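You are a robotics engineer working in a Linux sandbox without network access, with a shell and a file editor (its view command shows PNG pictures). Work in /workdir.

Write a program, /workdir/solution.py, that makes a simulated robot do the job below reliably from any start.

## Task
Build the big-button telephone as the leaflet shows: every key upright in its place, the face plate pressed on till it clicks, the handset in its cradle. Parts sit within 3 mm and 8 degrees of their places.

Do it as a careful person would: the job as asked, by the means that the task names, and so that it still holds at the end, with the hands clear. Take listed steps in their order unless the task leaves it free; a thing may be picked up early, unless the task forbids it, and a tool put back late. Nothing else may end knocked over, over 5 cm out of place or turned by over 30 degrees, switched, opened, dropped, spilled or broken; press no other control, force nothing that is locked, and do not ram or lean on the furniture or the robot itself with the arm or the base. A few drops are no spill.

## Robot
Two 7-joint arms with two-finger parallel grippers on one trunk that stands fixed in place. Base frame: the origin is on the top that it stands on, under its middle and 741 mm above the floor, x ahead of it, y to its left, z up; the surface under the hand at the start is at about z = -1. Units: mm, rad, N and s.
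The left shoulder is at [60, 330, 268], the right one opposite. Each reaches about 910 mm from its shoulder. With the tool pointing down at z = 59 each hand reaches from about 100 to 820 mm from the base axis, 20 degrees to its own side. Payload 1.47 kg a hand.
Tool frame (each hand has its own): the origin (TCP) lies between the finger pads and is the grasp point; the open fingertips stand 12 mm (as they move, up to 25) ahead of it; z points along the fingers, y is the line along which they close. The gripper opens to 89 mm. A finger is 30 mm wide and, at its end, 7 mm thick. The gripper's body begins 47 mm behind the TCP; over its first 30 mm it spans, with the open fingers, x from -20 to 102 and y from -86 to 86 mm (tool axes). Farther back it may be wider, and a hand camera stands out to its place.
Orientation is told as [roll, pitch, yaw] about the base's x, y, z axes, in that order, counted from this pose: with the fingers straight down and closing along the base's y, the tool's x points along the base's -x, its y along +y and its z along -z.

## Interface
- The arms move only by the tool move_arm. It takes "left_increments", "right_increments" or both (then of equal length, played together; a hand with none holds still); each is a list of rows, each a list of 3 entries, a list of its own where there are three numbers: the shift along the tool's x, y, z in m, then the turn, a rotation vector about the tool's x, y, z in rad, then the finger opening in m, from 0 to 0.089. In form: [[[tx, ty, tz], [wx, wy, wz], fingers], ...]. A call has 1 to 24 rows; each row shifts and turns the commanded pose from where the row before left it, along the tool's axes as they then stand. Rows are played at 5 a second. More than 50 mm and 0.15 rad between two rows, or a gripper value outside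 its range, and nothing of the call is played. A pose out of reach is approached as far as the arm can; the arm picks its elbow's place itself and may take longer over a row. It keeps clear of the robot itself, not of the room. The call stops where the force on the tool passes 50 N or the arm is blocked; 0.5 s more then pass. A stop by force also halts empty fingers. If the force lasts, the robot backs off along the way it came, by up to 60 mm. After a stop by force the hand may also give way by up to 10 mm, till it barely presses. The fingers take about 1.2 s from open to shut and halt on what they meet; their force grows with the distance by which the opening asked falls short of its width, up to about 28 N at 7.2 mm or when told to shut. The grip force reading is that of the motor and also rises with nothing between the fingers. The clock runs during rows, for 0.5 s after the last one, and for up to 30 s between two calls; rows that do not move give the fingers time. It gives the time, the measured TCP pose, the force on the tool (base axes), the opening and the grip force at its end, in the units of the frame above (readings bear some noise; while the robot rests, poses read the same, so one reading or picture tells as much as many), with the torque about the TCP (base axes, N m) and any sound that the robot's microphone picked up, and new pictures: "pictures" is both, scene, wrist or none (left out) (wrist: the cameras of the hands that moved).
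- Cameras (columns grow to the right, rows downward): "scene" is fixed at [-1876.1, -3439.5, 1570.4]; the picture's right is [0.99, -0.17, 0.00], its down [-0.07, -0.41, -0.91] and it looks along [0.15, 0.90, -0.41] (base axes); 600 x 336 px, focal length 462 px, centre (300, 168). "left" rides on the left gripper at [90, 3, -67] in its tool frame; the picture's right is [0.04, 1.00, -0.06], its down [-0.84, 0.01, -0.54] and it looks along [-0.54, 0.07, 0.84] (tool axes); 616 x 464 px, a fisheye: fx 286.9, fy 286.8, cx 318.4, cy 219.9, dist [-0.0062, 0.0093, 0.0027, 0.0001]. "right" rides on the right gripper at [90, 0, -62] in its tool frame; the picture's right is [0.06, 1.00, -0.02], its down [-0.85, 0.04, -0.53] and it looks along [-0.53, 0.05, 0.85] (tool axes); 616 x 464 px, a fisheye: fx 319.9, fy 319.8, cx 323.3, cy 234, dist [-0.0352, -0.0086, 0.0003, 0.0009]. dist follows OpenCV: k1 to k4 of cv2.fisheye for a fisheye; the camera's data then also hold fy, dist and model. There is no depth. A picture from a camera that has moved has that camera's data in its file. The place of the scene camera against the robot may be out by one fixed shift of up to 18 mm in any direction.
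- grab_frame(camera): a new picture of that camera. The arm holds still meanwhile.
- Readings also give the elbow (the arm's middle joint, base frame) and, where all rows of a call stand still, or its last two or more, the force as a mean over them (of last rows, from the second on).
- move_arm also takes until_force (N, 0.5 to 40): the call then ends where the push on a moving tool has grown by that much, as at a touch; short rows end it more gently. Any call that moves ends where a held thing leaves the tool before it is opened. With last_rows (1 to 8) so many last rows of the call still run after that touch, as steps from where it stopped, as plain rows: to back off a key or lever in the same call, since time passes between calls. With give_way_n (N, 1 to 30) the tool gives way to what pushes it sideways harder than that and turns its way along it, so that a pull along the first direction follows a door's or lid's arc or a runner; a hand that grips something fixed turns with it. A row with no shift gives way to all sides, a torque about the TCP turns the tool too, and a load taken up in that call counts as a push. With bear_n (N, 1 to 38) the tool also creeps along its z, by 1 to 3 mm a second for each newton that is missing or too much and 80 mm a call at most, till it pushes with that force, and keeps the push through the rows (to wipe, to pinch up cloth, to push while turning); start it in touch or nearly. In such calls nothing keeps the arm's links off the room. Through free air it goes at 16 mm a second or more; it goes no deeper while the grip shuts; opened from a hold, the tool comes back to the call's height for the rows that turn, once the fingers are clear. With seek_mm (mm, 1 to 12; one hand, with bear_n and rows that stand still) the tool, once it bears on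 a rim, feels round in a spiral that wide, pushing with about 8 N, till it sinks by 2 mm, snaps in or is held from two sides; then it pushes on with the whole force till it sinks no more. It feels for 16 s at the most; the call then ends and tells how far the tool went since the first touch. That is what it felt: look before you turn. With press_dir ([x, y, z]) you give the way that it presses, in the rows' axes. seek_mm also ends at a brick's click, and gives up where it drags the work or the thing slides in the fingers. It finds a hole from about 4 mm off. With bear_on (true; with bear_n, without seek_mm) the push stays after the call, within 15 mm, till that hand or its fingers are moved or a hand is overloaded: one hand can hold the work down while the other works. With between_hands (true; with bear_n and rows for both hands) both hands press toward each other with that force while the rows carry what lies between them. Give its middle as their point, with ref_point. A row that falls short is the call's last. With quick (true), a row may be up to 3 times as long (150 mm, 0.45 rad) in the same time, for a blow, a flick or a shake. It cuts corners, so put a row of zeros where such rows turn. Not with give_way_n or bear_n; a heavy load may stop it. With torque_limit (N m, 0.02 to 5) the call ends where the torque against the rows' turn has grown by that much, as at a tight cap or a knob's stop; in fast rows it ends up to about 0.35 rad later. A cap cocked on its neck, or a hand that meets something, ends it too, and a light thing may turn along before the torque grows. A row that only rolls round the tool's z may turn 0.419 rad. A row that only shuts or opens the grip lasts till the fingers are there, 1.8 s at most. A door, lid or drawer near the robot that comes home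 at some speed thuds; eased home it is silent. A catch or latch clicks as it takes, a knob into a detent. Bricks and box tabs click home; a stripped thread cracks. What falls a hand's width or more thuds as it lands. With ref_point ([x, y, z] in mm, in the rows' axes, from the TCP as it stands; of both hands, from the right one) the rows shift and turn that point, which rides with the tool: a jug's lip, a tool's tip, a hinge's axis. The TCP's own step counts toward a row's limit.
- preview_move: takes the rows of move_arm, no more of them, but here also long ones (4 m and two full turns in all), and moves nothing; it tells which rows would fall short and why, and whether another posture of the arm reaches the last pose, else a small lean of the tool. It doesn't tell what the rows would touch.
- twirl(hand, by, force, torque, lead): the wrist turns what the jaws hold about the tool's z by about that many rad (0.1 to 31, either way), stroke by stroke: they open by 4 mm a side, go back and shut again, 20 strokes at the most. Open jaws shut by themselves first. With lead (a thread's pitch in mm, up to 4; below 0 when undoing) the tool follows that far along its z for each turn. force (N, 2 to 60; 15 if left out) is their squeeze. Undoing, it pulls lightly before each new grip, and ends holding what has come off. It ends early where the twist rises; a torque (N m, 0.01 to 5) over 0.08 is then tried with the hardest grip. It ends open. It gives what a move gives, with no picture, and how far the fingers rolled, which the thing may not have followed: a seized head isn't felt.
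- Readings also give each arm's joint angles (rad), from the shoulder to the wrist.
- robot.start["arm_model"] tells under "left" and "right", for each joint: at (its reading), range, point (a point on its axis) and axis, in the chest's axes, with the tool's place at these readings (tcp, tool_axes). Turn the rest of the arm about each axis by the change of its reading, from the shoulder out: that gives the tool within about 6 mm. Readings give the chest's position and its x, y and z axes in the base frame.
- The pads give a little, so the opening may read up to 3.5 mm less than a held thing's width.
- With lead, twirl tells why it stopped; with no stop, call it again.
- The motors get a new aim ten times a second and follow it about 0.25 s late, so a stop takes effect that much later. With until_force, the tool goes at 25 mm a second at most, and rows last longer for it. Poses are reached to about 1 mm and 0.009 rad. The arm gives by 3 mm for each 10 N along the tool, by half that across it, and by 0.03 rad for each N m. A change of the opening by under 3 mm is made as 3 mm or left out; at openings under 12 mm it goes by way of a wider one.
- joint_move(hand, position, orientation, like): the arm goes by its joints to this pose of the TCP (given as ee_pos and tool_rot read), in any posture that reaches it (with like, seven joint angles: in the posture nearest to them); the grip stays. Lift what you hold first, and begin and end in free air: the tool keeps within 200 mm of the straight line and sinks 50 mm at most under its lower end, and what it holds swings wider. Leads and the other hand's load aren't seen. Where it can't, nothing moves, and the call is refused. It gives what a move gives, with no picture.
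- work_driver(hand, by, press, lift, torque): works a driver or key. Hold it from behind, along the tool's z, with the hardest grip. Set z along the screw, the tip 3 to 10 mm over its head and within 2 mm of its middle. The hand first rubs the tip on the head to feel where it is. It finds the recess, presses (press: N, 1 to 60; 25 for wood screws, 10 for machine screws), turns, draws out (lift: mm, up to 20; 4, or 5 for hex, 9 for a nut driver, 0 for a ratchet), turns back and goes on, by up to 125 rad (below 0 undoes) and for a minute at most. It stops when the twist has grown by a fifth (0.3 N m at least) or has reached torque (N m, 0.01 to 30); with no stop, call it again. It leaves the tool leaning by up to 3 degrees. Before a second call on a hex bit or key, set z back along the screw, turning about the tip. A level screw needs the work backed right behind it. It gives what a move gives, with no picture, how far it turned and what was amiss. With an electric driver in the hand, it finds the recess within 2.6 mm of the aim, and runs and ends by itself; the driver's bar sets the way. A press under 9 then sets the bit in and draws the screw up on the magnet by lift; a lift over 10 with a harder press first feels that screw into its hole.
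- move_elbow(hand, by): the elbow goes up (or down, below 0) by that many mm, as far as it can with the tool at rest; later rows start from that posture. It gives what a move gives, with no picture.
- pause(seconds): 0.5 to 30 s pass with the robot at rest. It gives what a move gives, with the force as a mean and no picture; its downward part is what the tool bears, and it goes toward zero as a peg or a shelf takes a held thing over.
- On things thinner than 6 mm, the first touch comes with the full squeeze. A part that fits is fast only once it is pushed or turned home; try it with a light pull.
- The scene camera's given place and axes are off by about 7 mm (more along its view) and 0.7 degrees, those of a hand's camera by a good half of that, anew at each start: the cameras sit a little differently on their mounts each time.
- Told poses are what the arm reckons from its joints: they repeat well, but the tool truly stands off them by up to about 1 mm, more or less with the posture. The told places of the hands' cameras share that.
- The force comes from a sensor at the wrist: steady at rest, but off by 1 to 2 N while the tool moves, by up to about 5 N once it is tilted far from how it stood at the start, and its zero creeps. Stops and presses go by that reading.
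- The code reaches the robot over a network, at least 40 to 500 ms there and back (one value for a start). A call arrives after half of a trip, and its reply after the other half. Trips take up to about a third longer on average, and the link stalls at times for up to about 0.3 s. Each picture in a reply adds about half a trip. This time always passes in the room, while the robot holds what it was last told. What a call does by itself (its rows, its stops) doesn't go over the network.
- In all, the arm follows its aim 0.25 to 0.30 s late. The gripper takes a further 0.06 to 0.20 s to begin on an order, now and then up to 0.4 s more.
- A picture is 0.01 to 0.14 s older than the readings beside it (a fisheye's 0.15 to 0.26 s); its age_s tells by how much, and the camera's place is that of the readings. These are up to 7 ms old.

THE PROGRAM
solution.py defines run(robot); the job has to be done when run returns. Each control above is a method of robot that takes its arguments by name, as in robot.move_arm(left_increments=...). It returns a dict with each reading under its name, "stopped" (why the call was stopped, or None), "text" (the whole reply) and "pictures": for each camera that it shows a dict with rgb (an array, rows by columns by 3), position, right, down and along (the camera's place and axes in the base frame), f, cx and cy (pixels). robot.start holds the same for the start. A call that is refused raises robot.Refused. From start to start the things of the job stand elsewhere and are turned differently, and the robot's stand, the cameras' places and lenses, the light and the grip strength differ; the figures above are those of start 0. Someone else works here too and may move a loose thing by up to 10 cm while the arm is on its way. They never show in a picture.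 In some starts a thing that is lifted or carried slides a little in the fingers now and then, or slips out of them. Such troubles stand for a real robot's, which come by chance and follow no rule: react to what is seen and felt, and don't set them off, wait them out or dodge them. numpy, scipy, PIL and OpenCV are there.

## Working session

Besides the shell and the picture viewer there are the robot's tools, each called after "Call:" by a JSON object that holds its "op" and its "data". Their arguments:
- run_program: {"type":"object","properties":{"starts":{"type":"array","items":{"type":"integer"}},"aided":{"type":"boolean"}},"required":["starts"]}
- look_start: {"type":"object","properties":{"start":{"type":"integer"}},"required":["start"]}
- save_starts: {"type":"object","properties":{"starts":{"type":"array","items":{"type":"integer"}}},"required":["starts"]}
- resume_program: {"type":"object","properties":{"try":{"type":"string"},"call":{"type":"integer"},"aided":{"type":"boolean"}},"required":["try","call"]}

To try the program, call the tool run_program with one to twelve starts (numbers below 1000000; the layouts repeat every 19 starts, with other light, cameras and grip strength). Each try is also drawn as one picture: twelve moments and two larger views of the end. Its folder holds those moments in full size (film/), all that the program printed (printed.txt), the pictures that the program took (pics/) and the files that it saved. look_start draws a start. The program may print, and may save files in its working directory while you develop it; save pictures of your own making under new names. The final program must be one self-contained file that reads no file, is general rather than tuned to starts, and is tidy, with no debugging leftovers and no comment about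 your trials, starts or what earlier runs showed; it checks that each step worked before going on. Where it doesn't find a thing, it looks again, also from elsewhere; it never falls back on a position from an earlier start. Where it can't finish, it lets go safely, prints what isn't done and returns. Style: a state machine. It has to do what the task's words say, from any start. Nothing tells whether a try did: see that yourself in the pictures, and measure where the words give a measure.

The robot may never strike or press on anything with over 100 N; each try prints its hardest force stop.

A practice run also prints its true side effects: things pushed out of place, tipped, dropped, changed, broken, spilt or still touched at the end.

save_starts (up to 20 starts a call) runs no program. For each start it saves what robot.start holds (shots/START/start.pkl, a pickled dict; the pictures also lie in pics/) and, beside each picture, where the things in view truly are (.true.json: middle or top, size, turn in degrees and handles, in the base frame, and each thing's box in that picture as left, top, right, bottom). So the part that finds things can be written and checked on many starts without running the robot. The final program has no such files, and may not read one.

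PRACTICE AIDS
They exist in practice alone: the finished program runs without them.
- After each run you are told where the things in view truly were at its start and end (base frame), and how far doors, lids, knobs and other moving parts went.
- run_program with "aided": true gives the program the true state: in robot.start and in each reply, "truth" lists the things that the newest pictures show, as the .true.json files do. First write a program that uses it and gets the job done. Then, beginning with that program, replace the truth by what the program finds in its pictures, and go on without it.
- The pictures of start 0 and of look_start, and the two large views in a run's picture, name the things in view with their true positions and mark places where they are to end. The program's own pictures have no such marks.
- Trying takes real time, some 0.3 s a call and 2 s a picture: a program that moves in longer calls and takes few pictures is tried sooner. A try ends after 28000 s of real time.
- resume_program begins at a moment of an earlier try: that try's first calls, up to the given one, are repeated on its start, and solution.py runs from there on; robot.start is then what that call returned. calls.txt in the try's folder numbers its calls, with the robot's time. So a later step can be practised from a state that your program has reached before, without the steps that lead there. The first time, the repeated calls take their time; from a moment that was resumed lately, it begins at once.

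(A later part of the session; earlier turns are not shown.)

```bash
cd /workdir && cat src/10_geometry.py src/20_arm.py src/30_vision.py
```

```text
"""Builds the big-button telephone with two arms and their hand cameras.

Lengths are in mm, angles in rad and forces in N. Every part has a frame whose x
points to the right of the finished telephone, y to its far end and z up.
"""
import collections
import contextlib
import enum
import functools
import heapq
import itertools
import re

import cv2
import numpy as np
from scipy.spatial.transform import Rotation


# --------------------------------------------------------------------------- geometry

UP = np.array([0.0, 0.0, 1.0])
FINGERS_DOWN = np.diag([-1.0, 1.0, -1.0])
norm = np.linalg.norm


def turn(vector):
    return Rotation.from_rotvec(vector).as_matrix()


def turn_vector(matrix):
    return Rotation.from_matrix(matrix).as_rotvec()


def spin(angle):
    c, s = np.cos(angle), np.sin(angle)
    return np.array([[c, -s, 0.0], [s, c, 0.0], [0.0, 0.0, 1.0]])


def wrap(angle):
    return (angle + np.pi) % (2 * np.pi) - np.pi


def lean_and_yaw(matrix):
    """Splits a rotation into a spin about the vertical and the lean that follows it."""
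    axis = np.array([-matrix[1, 2], matrix[0, 2], 0.0])
    lean = axis / max(norm(axis), 1e-9) * np.arctan2(norm(axis), matrix[2, 2])
    level = turn(-lean) @ matrix
    return lean, np.arctan2(level[1, 0], level[0, 0])


class Pose:
    """A place p with axes R."""

    def __init__(self, p=(0.0, 0.0, 0.0), R=np.eye(3)):
        self.p, self.R = np.array(p, float), np.array(R, float)

    def __matmul__(self, other):
        return Pose(self.p + self.R @ other.p, self.R @ other.R)

    def __call__(self, points):
        return np.asarray(points) @ self.R.T + self.p

    def __repr__(self):
        x, y, z = self.p
        return f"({x:.1f}, {y:.1f}, {z:.1f}) yaw {np.degrees(self.yaw):.1f} tilt {np.degrees(self.tilt):.1f}"

    def local(self, points):
        return (np.asarray(points) - self.p) @ self.R

    def inverse(self):
        return Pose(-self.p @ self.R, self.R.T)

    def moved(self, shift, rotation=(0.0, 0.0, 0.0)):
        """Shifted, and turned about its own origin, along the outer axes."""
        return Pose(self.p + shift, turn(rotation) @ self.R)

    def raised(self, height):
        return Pose(self.p + height * UP, self.R)

    def at_height(self, z):
        return self.raised(z - self.p[2])

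    @property
    def yaw(self):
        return lean_and_yaw(self.R)[1]

    @property
    def tilt(self):
        return np.arccos(np.clip(self.R[2, 2], -1, 1))


class Box:
    """A block that spans from corner `low` to corner `high` in the frame `pose`."""

    def __init__(self, low, high, pose=Pose()):
        low, high = np.array(low, float), np.array(high, float)
        self.pose, self.half = pose @ Pose((low + high) / 2), abs(high - low) / 2

    def placed(self, pose):
        return Box(-self.half, self.half, pose @ self.pose)

    def distance(self, points):
        """Distance to the surface, below zero inside."""
        excess = abs(self.pose.local(points)) - self.half
        return norm(np.maximum(excess, 0), axis=-1) + np.minimum(excess.max(-1), 0)

    @property
    def corners(self):
        return self.pose(self.half * list(itertools.product((-1, 1), repeat=3)))

    def surface(self, spacing):
        axes = [np.linspace(-h, h, int(np.ceil(2 * h / spacing)) + 1) for h in self.half]
        grid = np.stack(np.meshgrid(*axes), -1).reshape(-1, 3)
        return self.pose(grid[(abs(grid) > self.half - 1e-6).any(1)])

    def entry(self, eye, points, margin=0.0):
        """Where the ray from the eye through each point meets the block, in shares of the point's distance."""
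        origin = self.pose.local(eye)
        ray = self.pose.local(points) - origin + 1e-9
        a, b = (-self.half - margin - origin) / ray, (self.half + margin - origin) / ray
        enters, leaves = np.minimum(a, b).max(-1), np.maximum(a, b).min(-1)
        return np.where((enters < leaves) & (leaves > 0), enters, np.inf)

    def hides(self, eye, points, margin=0.0):
        return self.entry(eye, points, margin) < 1


class Post:
    """An upright cylinder."""

    def __init__(self, centre, radius, bottom, top):
        self.centre, self.radius, self.bottom, self.top = np.array(centre[:2], float), radius, bottom, top

    def distance(self, points):
        aside = norm(points[..., :2] - self.centre, axis=-1) - self.radius
        beyond = np.maximum(self.bottom - points[..., 2], points[..., 2] - self.top)
        return np.hypot(np.maximum(aside, 0), np.maximum(beyond, 0)) + np.minimum(np.maximum(aside, beyond), 0)

    def entry(self, eye, points, margin=0.0):
        """As for the block round it."""
        bounds = Box(np.r_[self.centre - self.radius, self.bottom], np.r_[self.centre + self.radius, self.top])
        return bounds.entry(eye, points, margin)


def clearance(points, obstacles):
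    return min((obstacle.distance(points).min() for obstacle in obstacles), default=np.inf)


class Setback(Exception):
    """A step did not work out; the state machine decides how to go on."""


class Missing(Setback):
    """The part is not where it was thought to be."""


# --------------------------------------------------------------------------- arms

WIDE_OPEN = 89.0
ROWS_A_CALL = 24
TWIST_LIMIT, EASY_TWIST = np.radians(186), np.radians(172)
WRIST_REACH = (150.0, 640.0)
TUCKED_SWIVEL = 2.7
LEANS = (0.0, 0.18, -0.18, 0.35, -0.27, -0.38, 0.5, -0.5, -0.62, 0.75, 1.0)


def tip_length(opening):
    """How far the fingertips stand ahead of the TCP; they swing on 55 mm links."""
    return np.sqrt(55.0 ** 2 - (opening / 2 - 9.0) ** 2) - 30.3


def finger_blocks(opening):
    tip, inner = tip_length(opening), opening / 2
    return [block for side in (1, -1) for block in (
        Box((-15, side * inner, tip - 46), (15, side * (inner + 7), tip)),
        Box((-8, side * inner, tip - 46), (8, side * (inner + 16), tip - 16)))]


def hand_blocks(opening):
    """The finger links, the gripper's body, the wrist and the camera."""
    tip, inner = tip_length(opening), opening / 2
    links = [block for side in (1, -1) for block in (
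        Box((-16, side * inner, -50), (18, side * (inner + 26), tip - 32)),
        Box((-16, side * 10, -70), (18, side * (inner / 2 + 64), tip - 52)))]
    return links + [Box((-21, -60, -77), (28, 60, -47)), Box((-32, -60, -150), (32, 60, -77)),
                    Box((-42, -42, -290), (42, 42, -120)), Box((70, -18, -95), (106, 18, -47))]


@functools.lru_cache(maxsize=None)
def hand_points(opening):
    """Points all over the hand, in the tool's frame."""
    return np.vstack([block.surface(5.0) for block in finger_blocks(opening)]
                     + [block.surface(18.0) for block in hand_blocks(opening)])


def tool_axes(yaw, lean=0.0):
    """Fingers down, leaning about the line along which they close; above zero this lifts the camera."""
    return spin(yaw) @ turn((0.0, lean, 0.0)) @ FINGERS_DOWN


def pinch(point, yaw, lean, width):
    """The tool's pose with the pads over a point and their lowest corner level with it."""
    middle = point + 15 * (np.cos(lean) + abs(np.sin(lean))) * UP
    return Pose(middle, tool_axes(yaw, lean)) @ Pose((0.0, 0.0, 15 - tip_length(width)))


class Arm:
    """One arm: keeps track of its commanded pose and turns poses into rows."""

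    def __init__(self, robot, side):
        self.robot, self.side = robot, side
        self.outward = 1 if side == "left" else -1
        self.shoulder = np.add(robot.start["chest position"], robot.start["arm_model"][side]["point"][1])
        self.parking = Pose((480.0, 440.0 * self.outward, 330.0), tool_axes(np.pi))
        self.reply = robot.start
        self.aim = self.pose
        self.opening = min(self.width + 0.2, WIDE_OPEN)
        self.mount_error = Pose()
        self.clicked = self.tucked = False
        self.trail = collections.deque(maxlen=80)
        self.camera_in_tool = self.pose.inverse() @ View(self).camera

    def reading(self, name):
        return np.array(self.reply[f"{self.side}_{name}"], float)

    @property
    def pose(self):
        axes = Rotation.from_euler("xyz", self.reading("tool_rot")).as_matrix() @ FINGERS_DOWN
        return Pose(self.reading("ee_pos"), axes)

    @property
    def width(self):
        return float(self.reading("gripper_width"))

    @property
    def force(self):
        return self.reading("contact_force")

    def wrist(self, pose):
        return pose((0.0, 0.0, -247.0))

    def heading(self, pose):
        x, y, _ = self.wrist(pose) - self.shoulder
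        return np.arctan2(y, x)

    def reach_margin(self, pose):
        """How far the wrist joint is from the nearest and the farthest that it can go."""
        span = pose.R.T @ (self.wrist(pose) - self.shoulder)
        distance = np.hypot(norm(span[:2]) - 76.0, span[2])
        return min(distance - WRIST_REACH[0], WRIST_REACH[1] - distance)

    def twist(self, pose):
        """The last joint's turn for this pose, 0 with the camera on the side away from the shoulder."""
        return wrap(lean_and_yaw(pose.R @ FINGERS_DOWN)[1] - self.heading(pose) + np.pi)

    def twist_now(self):
        joint = self.outward * self.reading("joint angles")[6]
        return joint + wrap(self.twist(self.aim) - joint)

    def twist_after(self, twist, pose):
        """The twist at `pose`, reached the short way round if the last joint allows it."""
        nearest = twist + wrap(self.twist(pose) - twist)
        return nearest if abs(nearest) <= TWIST_LIMIT else self.twist(pose)

    def rows(self, poses):
        rows = []
        for before, after in zip([self.aim] + poses, poses):
            step = before.inverse() @ after
            rows.append([(step.p / 1000).tolist(), turn_vector(step.R).tolist(), self.opening / 1000])
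        return rows

    def can_follow(self, poses):
        """Asks the robot whether the arm would get through these poses, less those that matter least to the way."""
        poses, track = list(poses), np.array([np.r_[pose.p, 50 * pose.R.ravel()] for pose in [self.aim] + poses])
        while len(poses) > ROWS_A_CALL:
            steps = norm(np.diff(track, axis=0), axis=1)
            least = np.argmin(steps[1:] + steps[:-1] - norm(track[2:] - track[:-2], axis=1))
            track = np.delete(track, least + 1, axis=0)
            del poses[least]
        try:
            reply = self.robot.preview_move(**{f"{self.side}_increments": self.rows(poses)})
        except self.robot.Refused:
            return False
        trace("preview", reply["text"]) if "fall short" in reply["text"] else None  # DEV
        return "fall short" not in reply["text"]

    def play(self, poses, opening=None, settle=0, picture=False, **options):
        """Goes through the poses, one a row, then rests for `settle` rows. Tells why it stopped, if it did."""
        if opening is not None:
            self.opening = float(np.clip(opening, 0, WIDE_OPEN))
        poses = list(poses) or [self.aim]
        poses += [poses[-1]] * max(settle, 3 * picture)
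        while poses:
            now, poses = poses[:ROWS_A_CALL], poses[ROWS_A_CALL:]
            if picture and not poses:
                options["pictures"] = "wrist"
            self.reply = self.robot.move_arm(**{f"{self.side}_increments": self.rows(now)}, **options)
            trace_move(self, now, options)  # DEV
            self.clicked |= bool(re.search("heard:.*(snap|click)", self.reply["text"]))
            short = "out of reach" in self.reply["text"] or norm(self.pose.p - now[-1].p) > 8
            stopped = self.reply["stopped"] or ("the arm fell short" if short else None)
            if stopped or "bear_n" in options or "give_way_n" in options:
                self.aim = self.pose
                return stopped
            self.aim = now[-1]
        return None

    def trust_readings(self):
        """In free air the commanded pose lies within the arm's resolution of the measured one."""
        pose = self.pose
        shift = np.clip(0.8 * (self.aim.p - pose.p), -0.7, 0.7)
        rotation = np.clip(0.9 * turn_vector(self.aim.R @ pose.R.T), -0.007, 0.007)
        self.aim = pose.moved(shift, rotation)

    def correction(self, target):
        """The aim that takes up what the tool is off a target by more than the arm's resolution, or None."""
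        shift, rotation = (target.p - self.pose.p) * (1, 1, 0), turn_vector(target.R @ self.pose.R.T)
        shift, rotation = shift * (abs(shift) > 0.6), rotation * (abs(rotation) > 0.0055)
        return self.aim.moved(shift, rotation) if shift.any() or rotation.any() else None

    def line(self, *targets, step=30.0):
        """Poses along straight lines from the commanded pose through the targets."""
        poses = []
        for start, end in zip((self.aim,) + targets, targets):
            shift, rotation = end.p - start.p, turn_vector(end.R @ start.R.T)
            count = int(np.ceil(max(norm(shift) / step, norm(rotation) / 0.145) - 1e-4))
            poses += [start.moved(shift * k / count, rotation * k / count) for k in range(1, count + 1)]
        return poses or [self.aim]

    def go(self, *targets, step=30.0, **options):
        return self.play(self.line(*targets, step=step), **options)

    def grip(self, opening):
        self.play([], opening=opening)

    def bear(self, force):
        """Pushes straight down with this force, giving way sideways."""
        self.play([], settle=4, bear_n=force, give_way_n=1.0, press_dir=(-UP @ self.aim.R).tolist())

    def ease(self):
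        """Takes a push off step by step; let go at once, the bent arm would spring sideways."""
        for force in (26.0, 18.0, 11.0, 5.0, 1.0):
            if self.force[2] > 1.2 * force + 1.5:
                self.bear(force)

    def seek(self):
        self.play([], settle=2, bear_n=6.0, seek_mm=3.0, press_dir=(-UP @ self.aim.R).tolist())

    @property
    def elbow_swing(self):
        return abs(self.reading("joint angles")[2])

    def swivel(self, angle):
        """Takes up, in free air, the posture with the elbow upright and the shoulder's bulge turned by this angle."""
        heading, twist = self.outward * self.heading(self.aim), self.outward * self.twist(self.aim)
        joints = [float(angle - heading), -0.2, -angle, 1.9, 0.0, 1.4, float(twist)]
        with contextlib.suppress(self.robot.Refused):
            self.reply = self.robot.joint_move(hand=self.side, position=self.reading("ee_pos").tolist(),
                                               orientation=self.reading("tool_rot").tolist(), like=joints)
            trace_move(self, [self.aim], {"swivel": angle})  # DEV
            self.aim, self.tucked = self.pose, angle > 0

    def look(self):
        """The newest picture of this hand's camera, taken now unless the last move brought one."""
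        if self.side not in self.reply["pictures"]:
            self.reply = {**self.reply, "pictures": self.robot.grab_frame(camera=self.side)["pictures"]}
        return trace_view(View(self))  # DEV
        return View(self)


# --------------------------------------------------------------------------- pictures

class View:
    """One picture of a hand's fisheye camera, with the place that it was taken from."""

    def __init__(self, arm):
        picture = arm.reply["pictures"][arm.side]
        self.arm, self.tool, self.opening = arm, arm.pose, arm.width
        self.rgb = cv2.GaussianBlur(np.asarray(picture["rgb"], np.float32), (0, 0), 0.6)
        self.focal = np.array([picture["f"], picture.get("fy", picture["f"])])
        self.centre = np.array([picture["cx"], picture["cy"]])
        self.distortion = np.array(picture["dist"])
        axes = np.column_stack([picture["right"], picture["down"], picture["along"]])
        self.told = Pose(picture["position"], Rotation.from_matrix(axes).as_matrix())

    @property
    def camera(self):
        return self.told @ self.arm.mount_error

    def project(self, points, camera=None):
        local = (camera or self.camera).local(points)
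        aside = norm(local[..., :2], axis=-1) + 1e-9
        angle = np.arctan2(aside, local[..., 2])
        bent = angle * np.polyval(np.r_[self.distortion[::-1], 1.0], np.minimum(angle, 1.3) ** 2)
        return self.centre + self.focal * local[..., :2] * (bent / aside)[..., None]

    def sees(self, points, blocks=()):
        """Tells for each point whether it is in the picture and hidden by neither the hand nor the blocks."""
        pixels, eye = self.project(points), self.camera.p
        seen = ((pixels > 3) & (pixels < np.array(self.rgb.shape[1::-1]) - 4)).all(-1)
        seen &= norm(pixels - self.centre, axis=-1) < 0.48 * self.rgb.shape[1]
        rays = self.tool.local(points) - self.tool.local(eye)
        near_hand = seen & (rays[..., 0] < -0.55 * rays[..., 2])
        hand = [block.placed(self.tool) for block in finger_blocks(self.opening) + hand_blocks(self.opening)[:-3]]
        seen[near_hand] = ~np.any([block.hides(eye, points[near_hand], 1.0) for block in hand], axis=0)
        for block in blocks:
            seen &= ~block.hides(eye, points)
        return seen

    def sample(self, pixels):
        pixels = pixels.astype(np.float32)
        return cv2.remap(self.rgb, pixels[..., 0], pixels[..., 1], cv2.INTER_CUBIC, borderMode=cv2.BORDER_REPLICATE)

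    def colours(self, points):
        points = np.asarray(points, float)
        return self.sample(self.project(points.reshape(-1, *points.shape[-2:]))).reshape(points.shape)

    def grid_on(self, plane, spacing):
        """Points in a frame's xy plane, as far round the camera as it sees them steeply enough."""
        x, y, height = plane.local(self.camera.p)
        return plane_grid(plane @ Pose((x, y, 0)), 1.15 * height, 1.15 * height, spacing)

    def pixels_per_mm(self, point):
        return self.focal[0] / norm(point - self.camera.p)


def plane_grid(pose, half_x, half_y, spacing):
    """Points in the xy plane of a frame; rows run along its y, columns along its x."""
    x, y = np.meshgrid(*(spacing * np.arange(-round(half / spacing), round(half / spacing) + 1)
                         for half in (half_x, half_y)))
    return pose(np.stack([x, y, np.zeros_like(x)], -1))


# An edge model has a row for each sample: its point, its tangent, a direction across the
# edge, and the change of colour that is expected in that direction (zero for any change).
LIGHTER = np.ones(3) / 3
DARKER = -LIGHTER
LESS_GREEN = np.array([0.3, -0.8, 0.5])
LESS_YELLOW = np.array([0.15, -1.2, 1.05])
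LESS_BLUE = np.array([0.0, 0.5, -0.8])
ANY_CHANGE = np.zeros(3)


def straight_edge(start, end, across, change, spacing, margin=2.5):
    start, end = np.array(start, float), np.array(end, float)
    length = norm(end - start)
    tangent = (end - start) / length
    along = np.linspace(margin, length - margin, max(3, round(length / spacing)))
    return np.hstack([start + along[:, None] * tangent, np.tile(np.r_[tangent, across, change], (len(along), 1))])


def rectangle_edges(centre, size, change, spacing=5.0):
    """A level rectangle; the change of colour is counted outward."""
    half, sides = np.array([size[0] / 2, size[1] / 2, 0]), []
    for quarter in range(4):
        outward, along, _ = spin(quarter * np.pi / 2).T
        middle = centre + outward * half
        sides.append(straight_edge(middle - along * half, middle + along * half, outward, change, spacing))
    return np.vstack(sides)


def circle_edges(centre, radius, change, count=32):
    angles = np.arange(count) * 2 * np.pi / count
    outward = np.column_stack([np.cos(angles), np.sin(angles), np.zeros(count)])
    return np.hstack([centre + radius * outward, np.cross(UP, outward), outward, np.tile(change, (count, 1))])


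def outline_edges(corners, rounding, eye, change, spacing):
    """The outline, seen from `eye`, of a convex body that reaches `rounding` beyond its corners."""
    rays = corners - eye
    forward = rays.mean(0)
    flat = rays @ np.linalg.svd(forward[None])[2][1:].T * norm(forward) / (rays @ forward)[:, None]
    hull, edges = corners[cv2.convexHull(flat.astype(np.float32), returnPoints=False).ravel()], []
    for start, end in zip(hull, np.roll(hull, 1, axis=0)):
        outward = np.cross(end - start, start - eye)
        outward *= -np.sign(outward @ forward) / norm(outward)
        edges.append(straight_edge(start + rounding * outward, end + rounding * outward, outward, change, spacing, 1.5))
    return np.vstack(edges)


def placed_edges(edges, pose, scale=1.0):
    return np.hstack([pose(scale * edges[:, :3]), edges[:, 3:6] @ pose.R.T, edges[:, 6:9] @ pose.R.T, edges[:, 9:]])


class EdgeMatch:
    """For each sample of an edge model, the likeliest edge within `radius` pixels in a view."""

    def __init__(self, view, camera, edges, radius):
        pixels = view.project(edges[:, :3], camera)
        tangent = view.project(edges[:, :3] + 0.1 * edges[:, 3:6], camera) - pixels
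        across = view.project(edges[:, :3] + 0.1 * edges[:, 6:9], camera) - pixels
        tangent /= norm(tangent, axis=1, keepdims=True) + 1e-12
        self.normal = tangent[:, ::-1] * (-1, 1)
        self.normal *= np.where((self.normal * across).sum(1, keepdims=True) < 0, -1, 1)

        offsets = np.arange(-radius - 1, radius + 1.1, 0.5)
        spots = pixels[:, None] + offsets[:, None] * self.normal[:, None]
        profile = sum(view.sample(spots + k * tangent[:, None]) for k in (-1.2, 0, 1.2)) / 3
        slope = profile[:, 2:] - profile[:, :-2]
        strength = np.where(edges[:, 9:].any(1, keepdims=True), (slope * edges[:, None, 9:]).sum(2),
                            norm(slope, axis=2) / np.sqrt(3) - 0.7)
        before, here, after, offsets = strength[:, :-2], strength[:, 1:-1], strength[:, 2:], offsets[2:-2]
        peaks = (here > 1.5) & (here >= before) & (here >= after)
        best = np.arange(len(edges)), np.argmax(peaks * here * np.exp(-(offsets / radius) ** 2), 1)
        bend = np.minimum(before[best] - 2 * here[best] + after[best], -1e-6)
        offset = offsets[best[1]] + np.clip(0.25 * (before[best] - after[best]) / bend, -0.5, 0.5)
        self.view, self.found, self.pixels = view, peaks[best], pixels + offset[:, None] * self.normal

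    def errors(self, camera, points):
        return ((self.view.project(points, camera) - self.pixels) * self.normal).sum(1)[self.found]


def fit_edges(views, models, arrange, leeway, radii):
    """Finds the unknowns that lay an edge model for each view onto the edges in its picture.

    `arrange(unknowns)` gives the model's pose and scale and each view's camera. `leeway` tells how
    far each unknown may be from zero. Gives the unknowns and each view's share of samples that fit.
    """
    leeway = np.asarray(leeway, float)
    unknowns = np.zeros(len(leeway))

    def errors(values):
        pose, scale, cameras = arrange(values * leeway)
        return [match.errors(camera, pose(scale * model[:, :3]))
                for match, camera, model in zip(matches, cameras, models)]

    for radius in radii:
        pose, scale, cameras = arrange(unknowns * leeway)
        matches = [EdgeMatch(view, camera, placed_edges(model, pose, scale), radius)
                   for view, camera, model in zip(views, cameras, models)]
        error = np.concatenate(errors(unknowns))
        slopes = np.column_stack([(np.concatenate(errors(unknowns + 1e-3 * unit)) - error) / 1e-3
                                  for unit in np.eye(len(leeway))])
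        step = np.zeros(len(leeway))
        for tolerance in np.maximum(radius / np.arange(1.0, 6.0), 0.7):
            weights = 1 / (1 + ((error + slopes @ step) / tolerance) ** 2) ** 2
            step = -np.linalg.solve(slopes.T * weights @ slopes + np.eye(len(leeway)),
                                    slopes.T @ (weights * error) + unknowns)
        unknowns += step
    shares = [np.sum(abs(error) < max(0.9, 0.4 * view.pixels_per_mm(pose.p))) / len(model)
              for view, error, model in zip(views, errors(unknowns), models)]
    return unknowns * leeway, shares


def disc(diameter):
    return cv2.getStructuringElement(cv2.MORPH_ELLIPSE, (diameter, diameter))


def peaks_of(scores, count, apart):
    """The cells with the highest scores that lie so many cells apart."""
    scores, cells = scores.astype(np.float32), []
    for _ in range(count):
        row, column = np.unravel_index(scores.argmax(), scores.shape)
        cells.append((row, column))
        cv2.circle(scores, (int(column), int(row)), round(apart), -1.0, -1)
    return cells


def find_outlines(view, edges, plane, yaws, spacing, count, scales=(1.0,)):
    """Searches a view for a flat edge model that lies in a frame's xy plane. Gives the likeliest (pose, scale)."""
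    grid = view.grid_on(plane, spacing)
    picture = cv2.GaussianBlur(np.log(np.maximum(view.colours(grid), 0) + 25), (0, 0), 0.7)
    dx, dy = cv2.Sobel(picture, -1, 1, 0, scale=1 / 8), cv2.Sobel(picture, -1, 0, 1, scale=1 / 8)
    weight = view.sees(grid) / ((dx * dx + dy * dy).sum(2) + 0.003)
    fields = [cv2.GaussianBlur((field.sum(2) * weight).astype(np.float32), (0, 0), 0.7)
              for field in (dx * dx - dy * dy, 2 * dx * dy)]

    trials = list(itertools.product(yaws, scales))
    best, best_trial = np.full(grid.shape[:2], -1.0, np.float32), np.zeros(grid.shape[:2], int)
    for index, (yaw, scale) in enumerate(trials):
        model = placed_edges(edges, Pose(R=spin(yaw)), scale / spacing)
        cells = model[:, :2].round().astype(int)
        half, angles, score = abs(cells).max(), 2 * np.arctan2(model[:, 7], model[:, 6]), 0
        for field, values in zip(fields, (np.cos(angles), np.sin(angles))):
            kernel = np.zeros((2 * half + 1, 2 * half + 1), np.float32)
            np.add.at(kernel, (cells[:, 1] + half, cells[:, 0] + half), values / len(model))
            score = score + cv2.filter2D(field, -1, kernel, borderType=cv2.BORDER_CONSTANT)
        best_trial[score > best] = index
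        best = np.maximum(best, score)

    found = [(grid[cell], *trials[best_trial[cell]]) for cell in peaks_of(best, count, 12 / spacing)]
    return [(Pose(point, plane.R @ spin(yaw)), scale) for point, yaw, scale in found]
```

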